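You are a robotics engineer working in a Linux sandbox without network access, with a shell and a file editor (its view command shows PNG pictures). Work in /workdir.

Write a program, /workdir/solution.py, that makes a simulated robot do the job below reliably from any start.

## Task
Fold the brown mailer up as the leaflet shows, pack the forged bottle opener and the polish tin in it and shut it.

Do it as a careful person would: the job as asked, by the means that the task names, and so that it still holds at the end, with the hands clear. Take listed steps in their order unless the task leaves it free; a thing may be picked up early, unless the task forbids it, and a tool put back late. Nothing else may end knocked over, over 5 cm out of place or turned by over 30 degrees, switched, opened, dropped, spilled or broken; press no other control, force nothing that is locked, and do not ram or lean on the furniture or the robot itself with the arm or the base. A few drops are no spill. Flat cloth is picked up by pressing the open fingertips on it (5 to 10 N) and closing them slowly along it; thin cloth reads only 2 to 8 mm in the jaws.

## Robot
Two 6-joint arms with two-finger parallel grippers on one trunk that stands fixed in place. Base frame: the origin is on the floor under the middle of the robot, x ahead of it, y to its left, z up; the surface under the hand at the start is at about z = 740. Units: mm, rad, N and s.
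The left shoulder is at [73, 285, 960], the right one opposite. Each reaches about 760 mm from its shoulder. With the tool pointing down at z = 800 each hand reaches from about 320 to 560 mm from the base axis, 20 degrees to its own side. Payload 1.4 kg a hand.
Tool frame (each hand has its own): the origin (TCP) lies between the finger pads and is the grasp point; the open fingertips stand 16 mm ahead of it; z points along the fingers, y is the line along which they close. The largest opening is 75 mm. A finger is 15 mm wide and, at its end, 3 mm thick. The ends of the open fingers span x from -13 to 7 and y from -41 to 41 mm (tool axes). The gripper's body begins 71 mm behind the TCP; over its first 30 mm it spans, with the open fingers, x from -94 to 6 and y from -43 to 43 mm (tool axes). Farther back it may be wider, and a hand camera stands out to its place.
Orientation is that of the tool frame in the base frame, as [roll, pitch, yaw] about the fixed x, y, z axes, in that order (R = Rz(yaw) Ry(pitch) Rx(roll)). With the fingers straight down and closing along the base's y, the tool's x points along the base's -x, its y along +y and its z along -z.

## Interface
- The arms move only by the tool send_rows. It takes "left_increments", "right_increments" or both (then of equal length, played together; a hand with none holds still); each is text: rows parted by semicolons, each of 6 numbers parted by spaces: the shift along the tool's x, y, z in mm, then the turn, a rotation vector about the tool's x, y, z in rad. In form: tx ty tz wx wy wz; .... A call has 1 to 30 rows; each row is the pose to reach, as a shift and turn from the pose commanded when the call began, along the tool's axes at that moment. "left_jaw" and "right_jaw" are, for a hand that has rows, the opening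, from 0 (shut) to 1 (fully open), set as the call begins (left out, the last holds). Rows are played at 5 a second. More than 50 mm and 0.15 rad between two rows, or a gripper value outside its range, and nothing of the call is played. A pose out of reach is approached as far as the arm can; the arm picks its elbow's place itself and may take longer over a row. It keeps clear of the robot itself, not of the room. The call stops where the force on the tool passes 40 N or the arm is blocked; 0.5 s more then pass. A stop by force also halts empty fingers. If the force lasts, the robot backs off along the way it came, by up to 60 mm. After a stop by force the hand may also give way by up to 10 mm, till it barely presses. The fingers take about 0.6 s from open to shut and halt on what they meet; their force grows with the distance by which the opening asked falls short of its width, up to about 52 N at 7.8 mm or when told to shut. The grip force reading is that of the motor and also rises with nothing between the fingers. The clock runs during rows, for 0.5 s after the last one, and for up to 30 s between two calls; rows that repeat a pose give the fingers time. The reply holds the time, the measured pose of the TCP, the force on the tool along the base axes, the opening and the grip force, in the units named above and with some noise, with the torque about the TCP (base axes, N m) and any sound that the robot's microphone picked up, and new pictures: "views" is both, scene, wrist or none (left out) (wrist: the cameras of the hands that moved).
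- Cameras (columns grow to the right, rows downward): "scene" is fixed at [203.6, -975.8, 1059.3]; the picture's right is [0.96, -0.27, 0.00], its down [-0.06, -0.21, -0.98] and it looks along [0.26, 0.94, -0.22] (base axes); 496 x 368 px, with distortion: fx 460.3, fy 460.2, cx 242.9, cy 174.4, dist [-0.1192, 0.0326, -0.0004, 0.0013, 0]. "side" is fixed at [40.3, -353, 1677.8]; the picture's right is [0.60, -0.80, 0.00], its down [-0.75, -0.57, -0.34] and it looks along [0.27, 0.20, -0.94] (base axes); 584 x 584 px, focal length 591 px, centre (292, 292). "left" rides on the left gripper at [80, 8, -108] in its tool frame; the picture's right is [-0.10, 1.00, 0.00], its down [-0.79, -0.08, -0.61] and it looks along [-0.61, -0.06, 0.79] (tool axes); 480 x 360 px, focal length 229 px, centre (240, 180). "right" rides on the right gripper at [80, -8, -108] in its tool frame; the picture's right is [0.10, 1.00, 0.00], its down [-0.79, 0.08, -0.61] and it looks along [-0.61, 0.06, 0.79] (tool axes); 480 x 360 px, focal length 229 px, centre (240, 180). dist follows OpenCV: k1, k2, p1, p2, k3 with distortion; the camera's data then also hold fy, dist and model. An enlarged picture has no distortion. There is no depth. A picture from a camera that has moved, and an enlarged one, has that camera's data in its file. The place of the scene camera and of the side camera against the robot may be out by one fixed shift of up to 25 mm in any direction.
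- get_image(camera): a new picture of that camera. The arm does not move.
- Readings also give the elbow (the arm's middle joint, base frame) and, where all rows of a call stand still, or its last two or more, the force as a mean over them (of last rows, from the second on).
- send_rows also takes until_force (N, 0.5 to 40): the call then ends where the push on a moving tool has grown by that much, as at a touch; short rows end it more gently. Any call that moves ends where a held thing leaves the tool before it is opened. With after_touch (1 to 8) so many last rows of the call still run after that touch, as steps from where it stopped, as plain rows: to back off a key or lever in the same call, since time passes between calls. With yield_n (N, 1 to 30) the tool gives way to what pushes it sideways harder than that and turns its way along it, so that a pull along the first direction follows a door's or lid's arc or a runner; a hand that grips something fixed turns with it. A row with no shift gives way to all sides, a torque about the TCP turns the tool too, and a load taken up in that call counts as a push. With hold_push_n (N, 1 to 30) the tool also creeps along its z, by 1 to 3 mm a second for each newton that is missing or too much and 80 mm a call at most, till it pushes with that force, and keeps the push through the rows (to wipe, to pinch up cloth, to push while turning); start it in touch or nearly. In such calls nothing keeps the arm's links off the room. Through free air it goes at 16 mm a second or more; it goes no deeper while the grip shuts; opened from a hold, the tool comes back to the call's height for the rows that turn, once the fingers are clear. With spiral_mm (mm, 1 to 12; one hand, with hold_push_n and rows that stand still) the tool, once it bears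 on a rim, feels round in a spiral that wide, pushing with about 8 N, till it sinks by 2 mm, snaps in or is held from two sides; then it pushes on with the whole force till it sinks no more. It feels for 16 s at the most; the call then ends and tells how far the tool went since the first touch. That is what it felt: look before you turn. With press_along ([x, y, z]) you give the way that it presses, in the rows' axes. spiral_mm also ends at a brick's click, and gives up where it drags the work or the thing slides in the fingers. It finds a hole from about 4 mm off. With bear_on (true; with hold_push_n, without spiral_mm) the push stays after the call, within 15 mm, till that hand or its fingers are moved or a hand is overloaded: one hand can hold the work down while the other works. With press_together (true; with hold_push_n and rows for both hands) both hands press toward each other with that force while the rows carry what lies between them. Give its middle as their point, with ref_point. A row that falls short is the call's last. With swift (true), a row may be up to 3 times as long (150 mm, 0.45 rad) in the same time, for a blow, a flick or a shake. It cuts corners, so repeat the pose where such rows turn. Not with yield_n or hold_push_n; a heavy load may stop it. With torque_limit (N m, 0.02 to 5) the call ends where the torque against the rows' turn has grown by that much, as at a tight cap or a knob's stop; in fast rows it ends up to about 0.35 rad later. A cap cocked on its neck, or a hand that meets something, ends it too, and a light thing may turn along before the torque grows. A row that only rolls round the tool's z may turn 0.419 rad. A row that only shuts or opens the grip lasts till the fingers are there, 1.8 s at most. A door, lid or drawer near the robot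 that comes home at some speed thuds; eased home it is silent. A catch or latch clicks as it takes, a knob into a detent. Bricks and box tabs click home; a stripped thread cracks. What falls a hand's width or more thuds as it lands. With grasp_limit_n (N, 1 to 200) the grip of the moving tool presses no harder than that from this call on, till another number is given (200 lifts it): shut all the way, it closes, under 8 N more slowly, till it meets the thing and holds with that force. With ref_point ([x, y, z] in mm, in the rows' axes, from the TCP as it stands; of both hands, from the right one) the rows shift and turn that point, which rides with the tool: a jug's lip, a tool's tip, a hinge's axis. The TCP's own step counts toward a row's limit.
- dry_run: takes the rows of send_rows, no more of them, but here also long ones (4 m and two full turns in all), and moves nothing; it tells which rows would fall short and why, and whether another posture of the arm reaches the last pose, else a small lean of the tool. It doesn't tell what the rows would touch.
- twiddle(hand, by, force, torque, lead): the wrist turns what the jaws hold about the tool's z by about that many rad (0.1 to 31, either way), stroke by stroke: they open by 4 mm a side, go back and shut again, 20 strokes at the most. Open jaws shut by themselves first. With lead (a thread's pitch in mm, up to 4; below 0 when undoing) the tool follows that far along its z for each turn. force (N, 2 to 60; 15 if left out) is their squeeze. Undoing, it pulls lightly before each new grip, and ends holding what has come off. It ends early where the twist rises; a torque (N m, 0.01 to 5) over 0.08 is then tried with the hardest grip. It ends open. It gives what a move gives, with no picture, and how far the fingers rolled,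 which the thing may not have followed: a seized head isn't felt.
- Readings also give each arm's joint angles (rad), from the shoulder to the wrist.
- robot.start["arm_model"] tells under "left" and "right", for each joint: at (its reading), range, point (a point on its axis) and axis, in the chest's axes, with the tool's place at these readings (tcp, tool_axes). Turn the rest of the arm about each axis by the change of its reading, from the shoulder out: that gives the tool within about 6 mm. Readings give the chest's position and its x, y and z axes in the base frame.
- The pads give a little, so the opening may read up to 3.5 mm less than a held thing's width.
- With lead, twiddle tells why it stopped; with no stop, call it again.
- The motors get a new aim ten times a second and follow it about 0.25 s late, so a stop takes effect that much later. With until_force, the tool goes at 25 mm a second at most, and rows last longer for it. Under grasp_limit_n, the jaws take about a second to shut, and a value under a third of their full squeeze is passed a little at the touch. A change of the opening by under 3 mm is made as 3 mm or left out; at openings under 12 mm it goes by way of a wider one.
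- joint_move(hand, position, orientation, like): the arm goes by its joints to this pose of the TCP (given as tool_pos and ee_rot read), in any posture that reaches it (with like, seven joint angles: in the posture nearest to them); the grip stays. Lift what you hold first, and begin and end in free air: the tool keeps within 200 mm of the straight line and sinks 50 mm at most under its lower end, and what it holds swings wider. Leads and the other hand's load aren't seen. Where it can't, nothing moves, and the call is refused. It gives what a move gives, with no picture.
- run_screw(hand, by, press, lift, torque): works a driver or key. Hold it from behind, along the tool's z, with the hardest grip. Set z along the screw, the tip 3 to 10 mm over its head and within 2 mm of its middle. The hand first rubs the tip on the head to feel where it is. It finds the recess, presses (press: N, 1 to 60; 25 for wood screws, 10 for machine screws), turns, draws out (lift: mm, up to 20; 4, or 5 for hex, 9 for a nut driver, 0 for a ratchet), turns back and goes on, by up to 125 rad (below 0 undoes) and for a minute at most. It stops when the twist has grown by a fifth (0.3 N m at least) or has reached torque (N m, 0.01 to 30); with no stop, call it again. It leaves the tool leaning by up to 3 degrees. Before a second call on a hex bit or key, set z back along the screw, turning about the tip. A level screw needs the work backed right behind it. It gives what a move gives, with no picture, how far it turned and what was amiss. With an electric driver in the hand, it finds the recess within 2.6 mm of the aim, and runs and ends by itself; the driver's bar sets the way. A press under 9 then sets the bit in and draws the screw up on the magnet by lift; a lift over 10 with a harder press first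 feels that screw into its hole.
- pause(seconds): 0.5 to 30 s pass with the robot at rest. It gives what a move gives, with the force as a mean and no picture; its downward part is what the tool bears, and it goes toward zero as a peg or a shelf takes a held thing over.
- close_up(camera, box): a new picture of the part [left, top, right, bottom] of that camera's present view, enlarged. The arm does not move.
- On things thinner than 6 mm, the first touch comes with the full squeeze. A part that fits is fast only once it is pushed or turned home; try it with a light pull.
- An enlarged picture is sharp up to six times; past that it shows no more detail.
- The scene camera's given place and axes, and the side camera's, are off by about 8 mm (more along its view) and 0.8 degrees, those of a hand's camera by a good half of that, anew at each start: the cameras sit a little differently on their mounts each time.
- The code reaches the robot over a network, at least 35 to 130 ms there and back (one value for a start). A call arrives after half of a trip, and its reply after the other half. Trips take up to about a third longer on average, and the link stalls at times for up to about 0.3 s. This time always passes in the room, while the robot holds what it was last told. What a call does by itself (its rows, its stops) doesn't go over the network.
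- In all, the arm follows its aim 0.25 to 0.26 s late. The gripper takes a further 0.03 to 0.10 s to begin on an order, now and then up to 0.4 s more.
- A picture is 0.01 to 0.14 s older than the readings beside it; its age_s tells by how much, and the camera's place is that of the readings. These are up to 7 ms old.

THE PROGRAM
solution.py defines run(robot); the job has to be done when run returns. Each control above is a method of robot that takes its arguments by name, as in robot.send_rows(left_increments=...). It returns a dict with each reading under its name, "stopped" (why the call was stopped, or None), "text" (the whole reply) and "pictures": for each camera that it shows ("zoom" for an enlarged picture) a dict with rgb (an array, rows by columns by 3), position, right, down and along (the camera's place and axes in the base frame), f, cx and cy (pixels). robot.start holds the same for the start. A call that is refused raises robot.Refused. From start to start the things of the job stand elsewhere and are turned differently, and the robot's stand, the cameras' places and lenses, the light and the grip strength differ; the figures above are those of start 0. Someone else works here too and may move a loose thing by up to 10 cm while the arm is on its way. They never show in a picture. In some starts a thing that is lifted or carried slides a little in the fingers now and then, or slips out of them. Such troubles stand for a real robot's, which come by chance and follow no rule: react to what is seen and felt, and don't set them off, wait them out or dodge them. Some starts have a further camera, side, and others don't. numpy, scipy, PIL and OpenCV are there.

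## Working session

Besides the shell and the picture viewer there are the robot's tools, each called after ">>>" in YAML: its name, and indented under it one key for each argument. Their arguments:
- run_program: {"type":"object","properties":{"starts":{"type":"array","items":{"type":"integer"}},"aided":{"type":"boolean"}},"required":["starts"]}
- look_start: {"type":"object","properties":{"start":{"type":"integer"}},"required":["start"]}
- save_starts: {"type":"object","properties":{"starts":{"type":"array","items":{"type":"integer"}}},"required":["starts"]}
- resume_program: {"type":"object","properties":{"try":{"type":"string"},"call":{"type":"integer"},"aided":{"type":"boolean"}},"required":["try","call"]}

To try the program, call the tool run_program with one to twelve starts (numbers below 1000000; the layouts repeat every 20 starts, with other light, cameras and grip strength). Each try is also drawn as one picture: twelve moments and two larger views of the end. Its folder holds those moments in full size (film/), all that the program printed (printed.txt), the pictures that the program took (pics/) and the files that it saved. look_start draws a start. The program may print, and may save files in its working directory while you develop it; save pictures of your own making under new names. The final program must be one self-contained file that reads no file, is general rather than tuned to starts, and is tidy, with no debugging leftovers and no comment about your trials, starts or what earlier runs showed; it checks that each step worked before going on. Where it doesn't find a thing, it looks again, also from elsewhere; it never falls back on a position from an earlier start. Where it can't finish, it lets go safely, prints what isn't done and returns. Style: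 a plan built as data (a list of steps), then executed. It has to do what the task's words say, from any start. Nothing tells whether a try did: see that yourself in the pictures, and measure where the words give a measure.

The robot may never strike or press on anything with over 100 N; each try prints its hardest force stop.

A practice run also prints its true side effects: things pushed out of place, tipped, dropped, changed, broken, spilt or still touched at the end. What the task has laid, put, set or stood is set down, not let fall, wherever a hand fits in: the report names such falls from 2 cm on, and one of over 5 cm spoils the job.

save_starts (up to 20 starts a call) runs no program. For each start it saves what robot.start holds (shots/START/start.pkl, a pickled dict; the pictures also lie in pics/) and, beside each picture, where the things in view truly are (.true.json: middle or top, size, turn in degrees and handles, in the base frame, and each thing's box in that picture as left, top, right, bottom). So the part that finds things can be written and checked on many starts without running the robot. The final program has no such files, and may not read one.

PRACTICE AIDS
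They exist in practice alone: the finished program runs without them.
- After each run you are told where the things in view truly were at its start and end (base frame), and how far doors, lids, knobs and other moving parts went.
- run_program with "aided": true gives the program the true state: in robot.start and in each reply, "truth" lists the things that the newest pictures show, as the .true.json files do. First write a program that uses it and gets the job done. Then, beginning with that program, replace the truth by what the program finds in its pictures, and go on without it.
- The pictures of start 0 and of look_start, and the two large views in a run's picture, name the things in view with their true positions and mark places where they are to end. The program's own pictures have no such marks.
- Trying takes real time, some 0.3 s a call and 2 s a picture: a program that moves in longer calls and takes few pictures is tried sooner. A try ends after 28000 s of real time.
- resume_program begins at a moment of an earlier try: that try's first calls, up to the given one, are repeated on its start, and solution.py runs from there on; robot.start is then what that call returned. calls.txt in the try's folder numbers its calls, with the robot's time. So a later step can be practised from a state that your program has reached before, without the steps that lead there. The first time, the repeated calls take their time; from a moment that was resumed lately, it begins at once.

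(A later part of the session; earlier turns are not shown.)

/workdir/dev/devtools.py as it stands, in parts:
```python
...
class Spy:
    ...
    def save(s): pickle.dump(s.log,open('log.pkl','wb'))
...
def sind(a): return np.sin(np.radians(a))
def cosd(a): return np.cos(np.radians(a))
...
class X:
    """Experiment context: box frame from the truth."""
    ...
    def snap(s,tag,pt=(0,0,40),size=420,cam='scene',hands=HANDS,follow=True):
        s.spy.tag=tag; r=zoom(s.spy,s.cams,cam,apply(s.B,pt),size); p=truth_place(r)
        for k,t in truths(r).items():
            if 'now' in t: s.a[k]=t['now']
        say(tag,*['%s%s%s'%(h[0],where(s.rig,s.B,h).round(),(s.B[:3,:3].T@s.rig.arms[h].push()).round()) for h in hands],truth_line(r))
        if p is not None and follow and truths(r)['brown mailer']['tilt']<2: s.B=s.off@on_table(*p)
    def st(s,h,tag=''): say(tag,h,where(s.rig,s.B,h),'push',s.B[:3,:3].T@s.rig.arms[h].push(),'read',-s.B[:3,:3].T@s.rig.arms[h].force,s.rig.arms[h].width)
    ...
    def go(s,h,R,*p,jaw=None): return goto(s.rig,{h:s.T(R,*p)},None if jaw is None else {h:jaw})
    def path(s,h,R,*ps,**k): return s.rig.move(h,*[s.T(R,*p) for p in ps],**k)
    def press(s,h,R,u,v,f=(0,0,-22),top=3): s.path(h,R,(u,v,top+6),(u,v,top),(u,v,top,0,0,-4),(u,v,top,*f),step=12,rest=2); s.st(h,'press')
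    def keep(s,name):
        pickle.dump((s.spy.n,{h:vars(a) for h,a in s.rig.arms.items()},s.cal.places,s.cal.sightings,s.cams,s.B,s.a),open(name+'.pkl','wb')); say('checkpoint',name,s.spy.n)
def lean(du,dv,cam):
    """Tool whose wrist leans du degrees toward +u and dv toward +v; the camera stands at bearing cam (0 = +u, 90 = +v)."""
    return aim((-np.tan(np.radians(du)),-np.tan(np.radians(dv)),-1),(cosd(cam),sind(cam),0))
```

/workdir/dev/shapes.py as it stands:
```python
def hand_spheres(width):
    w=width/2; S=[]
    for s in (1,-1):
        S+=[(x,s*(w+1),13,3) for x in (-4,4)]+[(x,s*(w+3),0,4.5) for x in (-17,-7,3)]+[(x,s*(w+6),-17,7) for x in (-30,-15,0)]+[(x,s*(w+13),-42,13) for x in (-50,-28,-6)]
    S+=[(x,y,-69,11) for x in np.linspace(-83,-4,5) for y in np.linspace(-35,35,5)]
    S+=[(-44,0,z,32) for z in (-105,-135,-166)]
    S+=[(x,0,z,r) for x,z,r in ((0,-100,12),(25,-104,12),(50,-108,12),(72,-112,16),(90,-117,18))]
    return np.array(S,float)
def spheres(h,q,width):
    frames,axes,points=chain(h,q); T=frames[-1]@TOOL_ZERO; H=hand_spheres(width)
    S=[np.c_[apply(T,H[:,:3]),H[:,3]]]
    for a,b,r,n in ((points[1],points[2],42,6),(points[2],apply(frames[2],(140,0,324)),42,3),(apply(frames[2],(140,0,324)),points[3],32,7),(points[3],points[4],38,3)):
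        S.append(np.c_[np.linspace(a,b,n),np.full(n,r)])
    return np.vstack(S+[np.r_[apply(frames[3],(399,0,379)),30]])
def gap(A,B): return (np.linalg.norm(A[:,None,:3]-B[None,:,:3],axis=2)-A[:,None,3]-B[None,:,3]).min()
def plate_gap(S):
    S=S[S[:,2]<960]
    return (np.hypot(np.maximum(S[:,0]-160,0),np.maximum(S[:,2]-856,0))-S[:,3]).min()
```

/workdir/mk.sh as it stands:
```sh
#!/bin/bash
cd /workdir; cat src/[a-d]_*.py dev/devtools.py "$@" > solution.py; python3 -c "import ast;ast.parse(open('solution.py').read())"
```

>>> resume_program:
  try: "008_start4"
  call: 10
  aided: true

```text
start 4: the program ran to its end; ended at 62 s after 20 calls; force stops 0; side effects: wares box is still touched; picture: runs/021_start4/film.png
truly, at the start (base frame, mm): brown mailer middle [350.0, -43.0, 741.0], turned -95.0 degrees; forged bottle opener middle [582.0, -356.0, 750.0], turned -98.0 degrees; brown mailer inside top [354.0, -43.0, 743.0], turned -95.0 degrees; polish tin middle [524.0, 154.0, 750.0], turned -44.0 degrees; brown mailer left inner wall middle [365.0, 141.0, 741.0], turned to 0.0 degrees (shut 90.0, open 0.0); brown mailer right inner wall middle [335.0, -227.0, 741.0], turned to 0.0 degrees (shut 90.0, open 0.0); brown mailer left wall top middle [362.0, 111.0, 741.0], turned to 0.0 degrees (shut 90.0, open 0.0); brown mailer right wall top middle [337.0, -197.0, 741.0], turned to 0.0 degrees (shut 90.0, open 0.0); brown mailer left front ear middle [278.0, 83.0, 741.0], turned to -0.0 degrees (shut 90.0, open 0.0); brown mailer left outer wall middle [360.0, 82.0, 741.0], turned to -0.0 degrees (shut 90.0, open 0.0); brown mailer right front ear middle [259.0, -156.0, 741.0], turned to -0.0 degrees (shut 90.0, open 0.0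); brown mailer right outer wall middle [340.0, -168.0, 741.0], turned to -0.0 degrees (shut 90.0, open 0.0); brown mailer left back ear middle [441.0, 70.0, 741.0], turned to 0.0 degrees (shut 90.0, open 0.0)
truly, at the end (base frame, mm): brown mailer middle [349.0, -43.0, 741.0], turned -95.0 degrees; forged bottle opener middle [582.0, -356.0, 750.0], turned -98.0 degrees; brown mailer inside top [353.0, -43.0, 743.0], turned -95.0 degrees; polish tin middle [524.0, 154.0, 750.0], turned -44.0 degrees; brown mailer front wall middle [267.0, -36.0, 741.0], turned to 0.0 degrees (shut 90.0, open 0.0); brown mailer back wall middle [432.0, -49.0, 741.0], turned to 0.0 degrees (shut 90.0, open 0.0); brown mailer left front ear middle [278.0, 83.0, 742.0], turned to 0.0 degrees (shut 90.0, open 0.0); brown mailer right outer wall middle [339.0, -167.0, 741.0], turned to 0.0 degrees (shut 90.0, open 0.0); brown mailer right back ear middle [421.0, -169.0, 741.0], turned to 0.0 degrees (shut 90.0, open 0.0); brown mailer right front ear middle [258.0, -155.0, 742.0], turned to 0.0 degrees (shut 90.0, open 0.0); brown mailer right wall top middle [337.0, -197.0, 742.0], turned to -0.0 degrees (shut 90.0, open 0.0); brown mailer left outer wall middle [360.0, 82.0, 741.0], turned to 0.0 degrees (shut 90.0, open 0.0); brown mailer left back ear middle [441.0, 70.0, 742.0], turned to 0.0 degrees (shut 90.0, open 0.0); brown mailer lid middle [513.0, -56.0, 742.0], turned to -0.0 degrees (shut 90.0, open 0.0); brown mailer right inner wall middle [334.0, -226.0, 742.0], turned to -0.0 degrees (shut 90.0, open 0.0); brown mailer left wall top middle [362.0, 112.0, 742.0], turned to -0.0 degrees (shut 90.0, open 0.0)
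truly, parts that move: brown mailer left inner wall turns from 90 (shut) to 0 (open) degrees: 0 at the start, 0 to 0 on the way, -0 at the end; brown mailer right inner wall turns from 90 (shut) to 0 (open) degrees: 0 at the start, 0 to 0 on the way, -0 at the end; brown mailer left wall top turns from 90 (shut) to 0 (open) degrees: 0 at the start, 0 to 0 on the way, -0 at the end; brown mailer right wall top turns from 90 (shut) to 0 (open) degrees: 0 at the start, 0 to 0 on the way, -0 at the end; brown mailer left front ear turns from 90 (shut) to 0 (open) degrees: -0 at the start, -0 to -0 on the way, 0 at the end; brown mailer left outer wall turns from 90 (shut) to 0 (open) degrees: -0 at the start, -0 to -0 on the way, 0 at the end; brown mailer right front ear turns from 90 (shut) to 0 (open) degrees: -0 at the start, -0 to -0 on the way, 0 at the end; brown mailer right outer wall turns from 90 (shut) to 0 (open) degrees: -0 at the start, -0 to -0 on the way, 0 at the end
```

```bash
cd /workdir; cat runs/021*/say.txt
```

```text
press right [5.5 2.6 5.7] push [  6.1  -3.7 -18.3] read [ -1.5  -5.5 -26.5] 0.0
 left [ -28.5 -115.6    3.1] push [ 1.9  1.2 -6.5] read [ 1.4  1.2 -4.2] 0.0
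 left [-17.7 -65.4  21.1] push [ 0.6  1.8 -0.7] read [ 1.3  1.9 -0.4] 0.0
 right [5.5 1.9 6.1] push [  6.1  -3.7 -18.6] read [ -3.4  -7.2 -26.6] 0.0
up l[-20. -63.  56.][-1. -0.  1.] r[6. 2. 6.][  6.  -4. -19.] [350.0, -43.0, 741.0] yaw -95 tilt 0 | 
released l[ -23. -119.   49.][ 1.  1. -3.] r[6. 2. 6.][  6.  -4. -19.] [350.0, -43.0, 741.0] yaw -95 tilt 0 | 
again l[-26. -81.  31.][-0. -0.  2.] r[6. 2. 6.][  6.  -4. -19.] [350.0, -43.0, 741.0] yaw -95 tilt 0 | 
 left [-25.6 -58.6  31.5] push [-0.3 -0.2  1.5] read [ 1.6  1.9 -0.4] 0.0
at -58 l[-26. -59.  31.][-0. -0.  2.] r[6. 2. 6.][  6.  -4. -19.] [350.0, -43.0, 741.0] yaw -95 tilt 0 | 
back l[ -25. -106.   29.][-2. -1.  8.] r[6. 2. 6.][  6.  -4. -19.] [350.0, -43.0, 741.0] yaw -95 tilt 0 | 
 left [-26.2 -40.4  32.3] push [ 0.2  0.1 -0.1] read [ 1.8  2.1 -1. ] 0.0
at -40 l[-26. -40.  32.][ 0.  0. -0.] r[6. 2. 6.][  6.  -4. -19.] [350.0, -43.0, 741.0] yaw -95 tilt 0 | 
back l[ -26. -108.   32.][ 0.  1. -1.] r[6. 2. 6.][  6.  -4. -19.] [349.0, -43.0, 741.0] yaw -95 tilt 0 | 
checkpoint b 30
```

```bash
cd /workdir && cat > dev/x5.py <<'E'
def run(robot):
    x=X(robot,'/workdir/runs/008_start4/state.pkl'); rig=x.rig
    try:
        RH=lean(40,20,-60); U=-25
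        x.go('left',lean(0,0,180),-130,-116,60,jaw=0); x.go('right',RH,160,5,80,jaw=0); x.go('right',RH,10,5,30); x.press('right',RH,10,5,(0,-5,-24))
        for lu,lv,P,top in ((0,0,10,18),(0,0,16,18),(0,-10,10,18),(0,-10,16,18),(-20,0,16,18),(-20,-10,16,18),(0,-18,16,18),(0,-6,16,62)):
            RW=lean(lu,lv,180)
            x.path('left',RW,(U,-116,30),(U,-116,6),(U,-116,0,0,0,-2),step=12,rest=2); x.st('left')
            x.path('left',RW,(U,-110,0,0,4,-2),step=3,rest=2); x.st('left')
            arc=lambda a,f,r=55:(U,-56.4-r*cosd(a),52.6*sind(a),0,f*cosd(a*.5),-f*sind(a*.5)+(3 if a else -1))
            x.path('left',RW,arc(0,P),step=5,rest=2); x.st('left')
            x.path('left',RW,*[arc(a,P*min(1,1.5-a/60)) for a in (4,10,18,28,40,52,62) if a<=top],step=15,rest=1); x.snap('%s'%((lu,lv,P),),hands=['left'])
            x.path('left',RW,(U,-120,52*sind(top)),step=20,rest=0)
        x.snap('released',hands=['left'])
        x.path('left',RW,(-25,-112,15),(-25,-95,20),(-25,-80,30),step=10,rest=1); x.snap('again',hands=['left'])
        for v in (-58,-40):
            x.path('left',RW,(-25,v,30),step=10,rest=3); x.st('left'); x.snap('at %d'%v,hands=[])
            x.path('left',RW,(-25,-105,30),step=15,rest=1); x.snap('back',hands=[])
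        x.keep('b')
    finally: x.spy.save()
E
./mk.sh dev/x5.py; python3 dev/mock.py 008 10
```

```text
call 19 {'plate left': 6} {'left': array([222.,  -9., 773.])}
call 24 {'plate left': 6} {'left': array([222.,  -9., 773.])}
call 30 {'plate left': 8} {'left': array([225.,  -2., 757.])}
call 34 {'plate left': 6} {'left': array([223.,  -4., 775.])}
call 35 {'plate left': -2} {'left': array([222.,  -8., 754.])}
call 36 {'plate left': 5} {'left': array([239., -12., 758.])}
call 39 {'plate left': -4} {'left': array([220.,  -9., 772.])}
call 40 {'plate left': 6} {'left': array([226.,  -9., 756.])}
ok 49 calls 84 s
```

>>> resume_program:
  try: "008_start4"
  call: 10
  aided: true

```text
start 4: the program ran to its end; ended at 115 s after 63 calls; force stops 0; side effects: wares box is still touched; picture: runs/022_start4/film.png
truly, at the start (base frame, mm): brown mailer middle [350.0, -43.0, 741.0], turned -95.0 degrees; forged bottle opener middle [582.0, -356.0, 750.0], turned -98.0 degrees; brown mailer inside top [354.0, -43.0, 743.0], turned -95.0 degrees; polish tin middle [524.0, 154.0, 750.0], turned -44.0 degrees; brown mailer left inner wall middle [365.0, 141.0, 741.0], turned to 0.0 degrees (shut 90.0, open 0.0); brown mailer right inner wall middle [335.0, -227.0, 741.0], turned to 0.0 degrees (shut 90.0, open 0.0); brown mailer left wall top middle [362.0, 111.0, 741.0], turned to 0.0 degrees (shut 90.0, open 0.0); brown mailer right wall top middle [337.0, -197.0, 741.0], turned to 0.0 degrees (shut 90.0, open 0.0); brown mailer left front ear middle [278.0, 83.0, 741.0], turned to -0.0 degrees (shut 90.0, open 0.0); brown mailer left outer wall middle [360.0, 82.0, 741.0], turned to -0.0 degrees (shut 90.0, open 0.0); brown mailer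 right front ear middle [259.0, -156.0, 741.0], turned to -0.0 degrees (shut 90.0, open 0.0); brown mailer right outer wall middle [340.0, -168.0, 741.0], turned to -0.0 degrees (shut 90.0, open 0.0); brown mailer left back ear middle [441.0, 70.0, 741.0], turned to 0.0 degrees (shut 90.0, open 0.0)
truly, at the end (base frame, mm): brown mailer middle [349.0, -42.0, 741.0], turned -95.0 degrees; forged bottle opener middle [582.0, -356.0, 750.0], turned -98.0 degrees; brown mailer inside top [353.0, -42.0, 743.0], turned -95.0 degrees; polish tin middle [524.0, 154.0, 750.0], turned -44.0 degrees; brown mailer front wall middle [271.0, -35.0, 756.0], turned to 34.4 degrees (shut 90.0, open 0.0); brown mailer back wall middle [432.0, -49.0, 741.0], turned to 0.0 degrees (shut 90.0, open 0.0); brown mailer left front ear middle [282.0, 84.0, 756.0], turned to 0.0 degrees (shut 90.0, open 0.0); brown mailer right outer wall middle [338.0, -167.0, 742.0], turned to 0.0 degrees (shut 90.0, open 0.0); brown mailer right back ear middle [420.0, -168.0, 742.0], turned to 0.0 degrees (shut 90.0, open 0.0); brown mailer right front ear middle [261.0, -155.0, 756.0], turned to 0.0 degrees (shut 90.0, open 0.0); brown mailer right wall top middle [335.0, -196.0, 742.0], turned to -0.0 degrees (shut 90.0, open 0.0); brown mailer left outer wall middle [360.0, 82.0, 742.0], turned to 0.0 degrees (shut 90.0, open 0.0); brown mailer lid middle [513.0, -57.0, 742.0], turned to -0.0 degrees (shut 90.0, open 0.0); brown mailer left back ear middle [441.0, 70.0, 742.0], turned to 0.0 degrees (shut 90.0, open 0.0); brown mailer right inner wall middle [333.0, -226.0, 742.0], turned to -0.0 degrees (shut 90.0, open 0.0); brown mailer left wall top middle [362.0, 112.0, 742.0], turned to -0.0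 degrees (shut 90.0, open 0.0)
truly, parts that move: brown mailer left inner wall turns from 90 (shut) to 0 (open) degrees: 0 at the start, 0 to 0 on the way, -0 at the end; brown mailer right inner wall turns from 90 (shut) to 0 (open) degrees: 0 at the start, 0 to 0 on the way, -0 at the end; brown mailer left wall top turns from 90 (shut) to 0 (open) degrees: 0 at the start, 0 to 0 on the way, -0 at the end; brown mailer right wall top turns from 90 (shut) to 0 (open) degrees: 0 at the start, 0 to 0 on the way, -0 at the end; brown mailer left front ear turns from 90 (shut) to 0 (open) degrees: -0 at the start, -0 to -0 on the way, 0 at the end; brown mailer left outer wall turns from 90 (shut) to 0 (open) degrees: -0 at the start, -0 to -0 on the way, 0 at the end; brown mailer right front ear turns from 90 (shut) to 0 (open) degrees: -0 at the start, -0 to -0 on the way, 0 at the end; brown mailer right outer wall turns from 90 (shut) to 0 (open) degrees: -0 at the start, -0 to -0 on the way, 0 at the end
```

```bash
cd /workdir; cat runs/022*/say.txt
```

```text
press right [6.  2.8 6.8] push [  4.1  -3.8 -20.9] read [ -1.9 -10.1 -27.5] 0.0
 left [ -24.8 -115.8    0.8] push [-0.1 -0.  -2.9] read [ 0.3  0.1 -3.4] 0.0
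 left [ -25.3 -112.2    0.9] push [ 0.2  4.7 -3.4] read [-1.4  4.7 -1.9] 0.0
 left [ -27.9 -113.3    0.7] push [ 0.6 10.7 -2.2] read [-3.8  8.3  1.6] 0.0
(0, 0, 10) l[-18. -76.  23.][-0.  1. -1.] [350.0, -43.0, 741.0] yaw -95 tilt 0 | 
 left [ -25.9 -117.3    0.1] push [-0.1  0.1 -2. ] read [ 1.4  1.7 -6.6] 0.0
 left [ -27.3 -111.6    0.1] push [ 0.4  4.3 -2.2] read [ 2.5  7.  -3.7] 0.0
 left [ -31.4 -115.2   -0.1] push [ 1.2 17.1 -1.5] read [ 3.3 16.6  0.3] 0.0
(0, 0, 16) l[ -31. -113.   16.][ 1. 17.  0.] [350.0, -43.0, 741.0] yaw -95 tilt 0 | front 18
 left [ -24.8 -117.4    0.9] push [ 0.   0.5 -2.9] read [-0.4 -0.2 -5.1] 0.0
 left [ -26.2 -110.9    1. ] push [ 0.   4.2 -3. ] read [-1.1  4.  -0.5] 0.0
 left [ -27.9 -112.1    0.8] push [ 0.4 10.4 -2. ] read [-0.7  8.8 -0.3] 0.0
(0, -10, 10) l[ -29. -110.   16.][ 1. 10.  1.] [349.0, -43.0, 741.0] yaw -95 tilt 0 | front 21
 left [ -25.8 -114.1    1.5] push [ 0.1 -0.4 -2.8] read [ 2.   1.2 -2.5] 0.0
 left [ -27.3 -110.8    1. ] push [ 0.4  4.6 -3.2] read [-1.3  5.6 -2.3] 0.0
 left [ -32.  -114.     1.4] push [ 1.3 17.6 -3.5] read [ 2.2 16.1  0.5] 0.0
(0, -10, 16) l[ -32. -110.   18.][ 1. 17. -2.] [349.0, -43.0, 741.0] yaw -95 tilt 0 | front 25
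 left [ -27.7 -115.1    3.7] push [ 1.7 -0.1 -5.9] read [ 0.4  0.5 -1.4] 0.0
 left [ -29.1 -111.5    4.2] push [ 2.5  4.6 -8.4] read [ 2.4  7.1 -1.2] 0.0
 left [ -33.5 -114.5    6.8] push [  5.5  17.7 -15.7] read [ 0.8 15.   0.9] 0.0
(-20, 0, 16) l[ -34. -110.   21.][ 4. 17. -9.] [349.0, -43.0, 741.0] yaw -95 tilt 0 | front 29
 left [ -26.7 -116.2    3.7] push [ 1.4  0.8 -5.8] read [ 1.   1.2 -6.3] 0.0
 left [ -29.1 -110.5    2.6] push [ 1.7  4.7 -4.8] read [ 1.9  7.4 -4.2] 0.0
 left [ -34.  -113.8    2.6] push [ 3.9 18.5 -8.8] read [-0.  14.4 -0.9] 0.0
(-20, -10, 16) l[ -34. -107.   20.][ 4. 17. -8.] [349.0, -42.0, 741.0] yaw -95 tilt 0 | front 33
  !! 51 None ["left hand out of reach, approached as far as the arm can: row 4 (row 4: the arm would meet the robot's body; short by 4.0 mm and 0.14 rad)"]
 left [ -23.3 -115.7   28.1] push [-0.   0.3 -0.9] read [0.9 0.6 0.2] 0.0
  !! 52 None ["left hand out of reach, approached as far as the arm can: row 2 (row 2: the arm would meet the robot's body; short by 4.0 mm and 0.017 rad)"]
 left [ -23.6 -114.5   27.2] push [ 0.   0.4 -1.3] read [ 2.7  1.3 -1.1] 0.0
 left [-18.5 -66.7  22.3] push [ 0.1  0.9 -1.1] read [ 0.2 -0.7 -0. ] 0.0
(0, -18, 16) l[-19. -63.  41.][ 1.  1. -2.] [349.0, -42.0, 741.0] yaw -95 tilt 0 | front 12
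  !! 56 None ["left hand out of reach, approached as far as the arm can: row 3 (row 3: the arm would meet the robot's body; short by 4.0 mm and 0.017 rad)"]
 left [ -24.9 -117.1    1. ] push [-0.1  0.5 -3.2] read [-0.3  0.7 -3.1] 0.0
 left [ -25.  -111.1    1.1] push [ 0.4  4.7 -3.3] read [ 2.9  6.6 -2. ] 0.0
 left [ -28.7 -112.7    2.8] push [ 0.9 17.2 -5. ] read [-1.4 13.7 -0.9] 0.0
(0, -6, 16) l[-26. -76.  44.][1. 4. 4.] [349.0, -42.0, 741.0] yaw -95 tilt 0 | front 73
released l[ -24. -119.   42.][ 0. -1.  6.] [349.0, -42.0, 741.0] yaw -95 tilt 0 | front 35
again l[-24. -94.  27.][-1.  4.  0.] [349.0, -42.0, 741.0] yaw -95 tilt 0 | front 52
 left [-25.4 -87.8  33.5] push [-1.   8.9 -8.9] read [-0.2 10.5 -9.2] 0.0
at -58 [349.0, -42.0, 741.0] yaw -95 tilt 0 | front 61
back [349.0, -42.0, 741.0] yaw -95 tilt 0 | front 35
 left [ -26.1 -100.8   34.6] push [ -2.5  16.1 -11.6] read [ -2.7  16.6 -11.1] 0.0
at -40 [349.0, -42.0, 741.0] yaw -95 tilt 0 | front 43
back [349.0, -42.0, 741.0] yaw -95 tilt 0 | front 34
checkpoint b 73
```

```bash
cd /workdir && cat >> dev/devtools.py <<'E'
def rest_of(a): return max(0,.57*(a-12))
def push_arc(a,rest,k,re=52.6,depth=12):
    """(outward, up, force outward, force up) of a fingertip that holds a flap at angle a."""
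    M=k*np.radians(max(0,a-max(rest,rest_of(a))))*1000
    if a<=90: o,w,r=re*cosd(a)+1.5*sind(a)+3.5,max(1,1.5+re*sind(a)-1.5*cosd(a)-depth),re
    else: r=re-depth; o,w=r*cosd(a)+4*sind(a),1.5+r*sind(a)-1.5*cosd(a)
    T=M/r; R=T*.7*abs(cosd(a))*(1 if a<90 else 0)
    return o,w,-T*sind(a)-R*cosd(a),T*cosd(a)-R*sind(a)
E
cat > dev/x6.py <<'E'
def run(robot):
    x=X(robot,'/workdir/runs/022_start4/b.pkl'); rig=x.rig
    try:
        RH=lean(40,20,-60); RW=lean(-20,-6,180); U=-10
        x.path('right',RH,(10,5,3),(10,5,25),(45,30,25),step=12); x.press('right',RH,45,30,(0,-3,-22))
        rest=34
        def P(a,rest):
            o,w,fo,fw=push_arc(a,rest,.4); return (U,-56.4-o,w,0,-fo,fw)
        x.path('left',RW,(U,-112,25),P(rest-4,rest),step=12)
        for top in (90,120,150,172,180):
            x.path('left',RW,*[P(a,rest) for a in np.linspace(rest,top,int((top-rest)/9)+2)],step=15,rest=2); x.st('left'); x.snap('at %d'%top,(0,-40,30),300,hands=[])
            rest=max(rest,rest_of(x.a.get('front wall',top)))
            x.path('left',RW,*[P(a,rest) for a in np.linspace(top,rest-20,int((top-rest)/14)+2)],step=15,rest=1); x.snap('back',(0,-40,30),300,hands=[])
            rest=x.a.get('front wall',rest)
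        x.spy.pause(seconds=30); x.snap('30 s',hands=[])
        x.keep('c')
    finally: x.spy.save()
E
./mk.sh dev/x6.py; python3 dev/mock.py 022 -1
```

```text
Traceback (most recent call last):
  File "/workdir/dev/mock.py", line 37, in <module>
    m=Mock(L[int(sys.argv[2])][2])
  File "/workdir/dev/mock.py", line 9, in __init__
    s.q={h:np.delete(r[h+'_joint angles'],2) for h in HANDS}; s.T={h:fk(h,s.q[h]) for h in HANDS}; s.w={h:r[h+'_width'] for h in HANDS}; s.pics=r.get('pictures') or {}; s.n=0; s.t=0; s.start=s.reply()
                     ~^^^^^^^^^^^^^^^^^^^
KeyError: 'left_joint angles'
```

```bash
cd /workdir; ls; ls dev src runs; cat mk.sh; wc -l src/*.py dev/*.py
```

```text
dev
mk.sh
pics
runs
sheet.py
shots
solution.py
src
start0
w
dev:
base0.py
devtools.py
e1.py
e2.py
e3.py
e4.py
e5.py
mock.py
shapes.py
x1.py
x2.py
x3.py
x4.py
x5.py
x6.py

runs:
002_start8
003_start3
003_start4
004_start1
005_start1
005_start7
006_start1
007_start1
008_start4
009_start4
010_start4
011_start4
012_start4
013_start4
014_start4
015_start4
016_start4
017_start4
018_start4
019_start4
020_start4
021_start4
022_start4

src:
a_geo.py
b_blank.py
c_vision.py
d_rig.py
#!/bin/bash
cd /workdir; cat src/[a-d]_*.py dev/devtools.py "$@" > solution.py; python3 -c "import ast;ast.parse(open('solution.py').read())"
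  160 src/a_geo.py
  101 src/b_blank.py
  142 src/c_vision.py
  194 src/d_rig.py
   85 dev/base0.py
   80 dev/devtools.py
   17 dev/e1.py
    7 dev/e2.py
   20 dev/e3.py
   15 dev/e4.py
   37 dev/e5.py
   41 dev/mock.py
   18 dev/shapes.py
   27 dev/x1.py
   23 dev/x2.py
   23 dev/x3.py
   33 dev/x4.py
   20 dev/x5.py
   17 dev/x6.py
 1060 total
```

```bash
cd /workdir; cat src/a_geo.py src/b_blank.py
```

```text
import re

import cv2
import numpy as np
from scipy.optimize import least_squares
from scipy.spatial.transform import Rotation

TABLE_Z = 740.0
TIP = 16.0
HANDS = ('left', 'right')
SIDE = {'left': 1, 'right': -1}
OTHER = {'left': 'right', 'right': 'left'}


class Failed(Exception):
    """A step that could not be done."""


# ---------------------------------------------------------------- poses

def rod(axis, angle):
    """Rotation matrix about a unit axis."""
    x, y, z = axis
    k = np.array([[0, -z, y], [z, 0, -x], [-y, x, 0]], float)
    return np.eye(3) + np.sin(angle) * k + (1 - np.cos(angle)) * k @ k


def rotv(v):
    angle = np.linalg.norm(v)
    return rod(np.asarray(v) / angle, angle) if angle > 1e-12 else np.eye(3)


def logr(R):
    v = np.array([R[2, 1] - R[1, 2], R[0, 2] - R[2, 0], R[1, 0] - R[0, 1]]) / 2
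    s, c = np.linalg.norm(v), (np.trace(R) - 1) / 2
    if c < -0.99:
        return Rotation.from_matrix(R).as_rotvec()
    return v * (np.arctan2(s, c) / s) if s > 1e-12 else v


def rx(deg):
    return rod((1, 0, 0), np.radians(deg))


def ry(deg):
    return rod((0, 1, 0), np.radians(deg))


def rz(deg):
    return rod((0, 0, 1), np.radians(deg))


def pose(R=np.eye(3), p=(0, 0, 0)):
    T = np.eye(4)
    T[:3, :3], T[:3, 3] = R, p
    return T


def shift(x=0.0, y=0.0, z=0.0):
    return pose(p=(x, y, z))


def inv(T):
    return pose(T[:3, :3].T, -T[:3, :3].T @ T[:3, 3])


def apply(T, points):
    return np.asarray(points, float) @ T[:3, :3].T + T[:3, 3]


def nudge(x):
    """Small motion: three shifts in mm, three turns in mm at a lever of 200 mm."""
    return pose(rotv(np.asarray(x[3:]) / 200), x[:3])


def twist(T):
    """Inverse of nudge."""
    return np.r_[T[:3, 3], 200 * logr(T[:3, :3])]


def between(A, B, s):
    return pose(A[:3, :3] @ rotv(s * logr(A[:3, :3].T @ B[:3, :3])), A[:3, 3] * (1 - s) + B[:3, 3] * s)


def on_table(x, y, yaw):
    return pose(rz(yaw), (x, y, TABLE_Z))


def place_of(T):
    """Inverse of on_table."""
    return np.array([T[0, 3], T[1, 3], np.degrees(np.arctan2(T[1, 0], T[0, 0]))])


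def wrap(deg, period=360):
    return (deg + period / 2) % period - period / 2


DOWN = np.diag([-1.0, 1.0, -1.0])


# ---------------------------------------------------------------- arm kinematics

JOINT_POINTS = np.array([[60, 0, 0], [80, 0, 0], [80, 0, 264], [325, 0, 324], [399, 0, 324], [399, 0, 324]], float)
JOINT_ZERO = np.array([0, 0, np.pi / 2, 0, np.pi / 2, 0])
JOINT_LOW = np.array([-2.583, -1.536, 0.035, -1.536, 0.035, -2.059])
JOINT_HIGH = np.array([3.019, 2.059, 3.054, 1.536, 3.107, 2.059])
JOINT_AXES = {h: np.array([[0, 0, -s], [0, 1, 0], [0, 1, 0], [0, 1, 0], [0, 0, s], [-s, 0, 0]], float)
              for h, s in SIDE.items()}
TOOL_ZERO = pose(ry(90), (565.3, 0, 280))
LINK_MASSES = [(1, (80, 0, 132), 1.3), (2, (200, 0, 310), 1.0), (3, (375, 0, 340), 0.45),
               (4, (410, 0, 324), 0.4), (5, (470, 0, 310), 0.75)]


def chain(hand, q):
    """Link frames, joint axes and joint points of an arm."""
    R, p = np.eye(3), np.array([0, 300.0 * SIDE[hand], 960])
    frames, axes, points = [], [], []
    for axis, point, angle in zip(JOINT_AXES[hand], JOINT_POINTS, q - JOINT_ZERO):
        axes.append(R @ axis)
        points.append(R @ point + p)
        R = R @ rod(axis, angle)
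        p = points[-1] - R @ point
        frames.append(pose(R, p))
    return frames, np.array(axes), np.array(points)


def fk(hand, q):
    return chain(hand, q)[0][-1] @ TOOL_ZERO


def ik(hand, T, q=(0.3, 0.7, 1.3, 1.0, 1.57, 0.0), limited=True):
    """Joint angles near q for a tool pose, and how far they fall short of it."""
    q = np.array(q, float)
    for _ in range(40):
        frames, axes, points = chain(hand, q)
        M = frames[-1] @ TOOL_ZERO
        e = np.r_[T[:3, 3] - M[:3, 3], 200 * logr(T[:3, :3] @ M[:3, :3].T)]
        if np.abs(e).max() < 0.02:
            break
        J = np.vstack([np.cross(axes, M[:3, 3] - points).T, 200 * axes.T])
        step = np.linalg.solve(J.T @ J + 25 * np.eye(6), J.T @ e)
        q = q + step * min(1, 0.5 / np.abs(step).max())
        if limited:
            q = np.clip(q, JOINT_LOW, JOINT_HIGH)
    return q, np.linalg.norm(e)


def joint_room(q):
    return np.minimum(q - JOINT_LOW, JOINT_HIGH - q).min()


def gravity_torques(hand, q):
    frames, axes, points = chain(hand, q)
    torque = np.zeros(6)
    for j, centre, mass in LINK_MASSES:
        arm = apply(frames[j], centre) - points[:j + 1]
        torque[:j + 1] += 0.00981 * mass * (arm[:, 0] * axes[:j + 1, 1] - arm[:, 1] * axes[:j + 1, 0])
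    return torque


# ---------------------------------------------------------------- the mailer
# Its frame lies on the table under the middle of the floor panel: u to the right, v toward the lid, w up.

CARD = 3.0
FLOOR_U, FLOOR_V, WALL_H = 98.2, 56.4, 53.0
EAR_U, RIM_U, INNER_U, SIDE_END = 94.8, 151.2, 158.0, 208.5
LID_V, TUCK_V, TUCK_END, WING_U = 109.4, 219.0, 265.2, 87.0
SLOTS = [(u * 91.6, v * 29.5) for u in (-1, 1) for v in (-1, 1)]


def mirrored(half):
    return half + [(-u, v) for u, v in reversed(half)]


def build_panels():
    """name: (parent, point on the hinge, hinge axis, outline when flat)."""
    ear = [(EAR_U, 59.6), (143.7, 59.8), (147.3, 63.5), (147.3, 90.3), (122, 105), (EAR_U, 106.8)]
    wing = [(WING_U, 111.5), (94.3, 113.4), (99, 116), (107, 122.3), (116, 133.2), (124.7, 147.8),
            (130.6, 157.6), (130.6, 196), (WING_U, 212)]
    inner = [(INNER_U, -53), (SIDE_END, -50.4), (SIDE_END, -41), (211, -39), (211, -21), (SIDE_END, -19)]
    inner += [(u, -v) for u, v in reversed(inner)]
    front = [(0, -98.2), (4, -99), (7.5, -101), (10, -104.3), (11.5, -109), (EAR_U, -109), (EAR_U, -FLOOR_V)]
    tuck = [(82, TUCK_V), (82, 244), (80.3, 251.4), (76, 258.3), (68.7, 263.2), (60.4, TUCK_END)]
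    panels = {
        'floor': (None, (0, 0), (1, 0), mirrored([(FLOOR_U, -FLOOR_V), (FLOOR_U, FLOOR_V)])),
        'front': ('floor', (0, -FLOOR_V), (-1, 0), mirrored(front)[:-1]),
        'back': ('floor', (0, FLOOR_V), (1, 0), mirrored([(EAR_U, FLOOR_V), (EAR_U, LID_V)])),
        'lid': ('back', (0, LID_V), (1, 0), mirrored([(WING_U, LID_V), (WING_U, TUCK_V)])),
        'tuck': ('lid', (0, TUCK_V), (1, 0), mirrored(tuck))}
    for hand in HANDS:
        s = -SIDE[hand]
        for name, parent, u0, outline in (
                ('front ear', 'front', EAR_U, [(u, -v) for u, v in ear]),
                ('back ear', 'back', EAR_U, ear),
                ('wing', 'lid', WING_U, wing),
                ('outer', 'floor', FLOOR_U, [(FLOOR_U, -57.7), (RIM_U, -57.7), (RIM_U, 57.7), (FLOOR_U, 57.7)]),
                ('rim', hand + ' outer', RIM_U, [(RIM_U, -53.3), (INNER_U, -53), (INNER_U, 53), (RIM_U, 53.3)]),
                ('inner', hand + ' rim', INNER_U, inner)):
            panels[hand + ' ' + name] = (parent, (s * u0, 0), (0, -s), [(s * u, v) for u, v in outline])
    return panels


PANELS = build_panels()


def panel_frames(angles):
    """For each panel, the motion from its flat place to where these fold angles put it."""
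    frames = {}
    for name, (parent, point, axis, _) in PANELS.items():
        R, p = rod((*axis, 0), np.radians(angles.get(name, 0.0))), np.array([*point, CARD / 2])
        frames[name] = (frames[parent] if parent else np.eye(4)) @ pose(R, p - R @ p)
    return frames


def inside(outline, u, v):
    """Which of the points lie within the outline."""
    hit = np.zeros(np.shape(u), bool)
    for (u0, v0), (u1, v1) in zip(outline, outline[1:] + outline[:1]):
        if v0 != v1:
            hit ^= ((v0 > v) != (v1 > v)) & (u < u0 + (v - v0) * (u1 - u0) / (v1 - v0))
    return hit


def on_blank(u, v):
    return np.any([inside(panel[3], u, v) for panel in PANELS.values()], axis=0)


def edge_samples(outline, step):
    """Points along an outline, with their outward normals."""
    corners = np.array(outline, float)
    ends = np.roll(corners, -1, axis=0)
    turn = np.sign(np.sum(corners[:, 0] * ends[:, 1] - corners[:, 1] * ends[:, 0]))
    points, normals = [], []
    for a, b in zip(corners, ends):
        length = np.linalg.norm(b - a)
        if length > 4.5:
            t, n = (b - a) / length, max(1, int((length - 3) / step))
            points += [a + t * (1.5 + (i + 0.5) / n * (length - 3)) for i in range(n)]
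            normals += [turn * np.array([t[1], -t[0]])] * n
    return np.array(points), np.array(normals)


def slot_outline(u, v):
    return [(u - 2.4, v - 11.6), (u + 2.4, v - 11.6), (u + 2.4, v + 11.6), (u - 2.4, v + 11.6)]


def flat_edges():
    """Where the flat blank borders on the table."""
    points, normals = (np.vstack(a) for a in zip(*(edge_samples(p[3], 4) for p in PANELS.values())))
    free = ~on_blank(*(points + 2 * normals).T) & ~on_blank(*(points + 6 * normals).T)
    points, normals = [points[free]], [normals[free]]
    for slot in SLOTS:
        p, n = edge_samples(slot_outline(*slot), 4)
        points.append(p)
        normals.append(-n)
    return (np.pad(np.vstack(a), ((0, 0), (0, 1))) for a in (points, normals))


FLAT_POINTS, FLAT_NORMALS = flat_edges()
```

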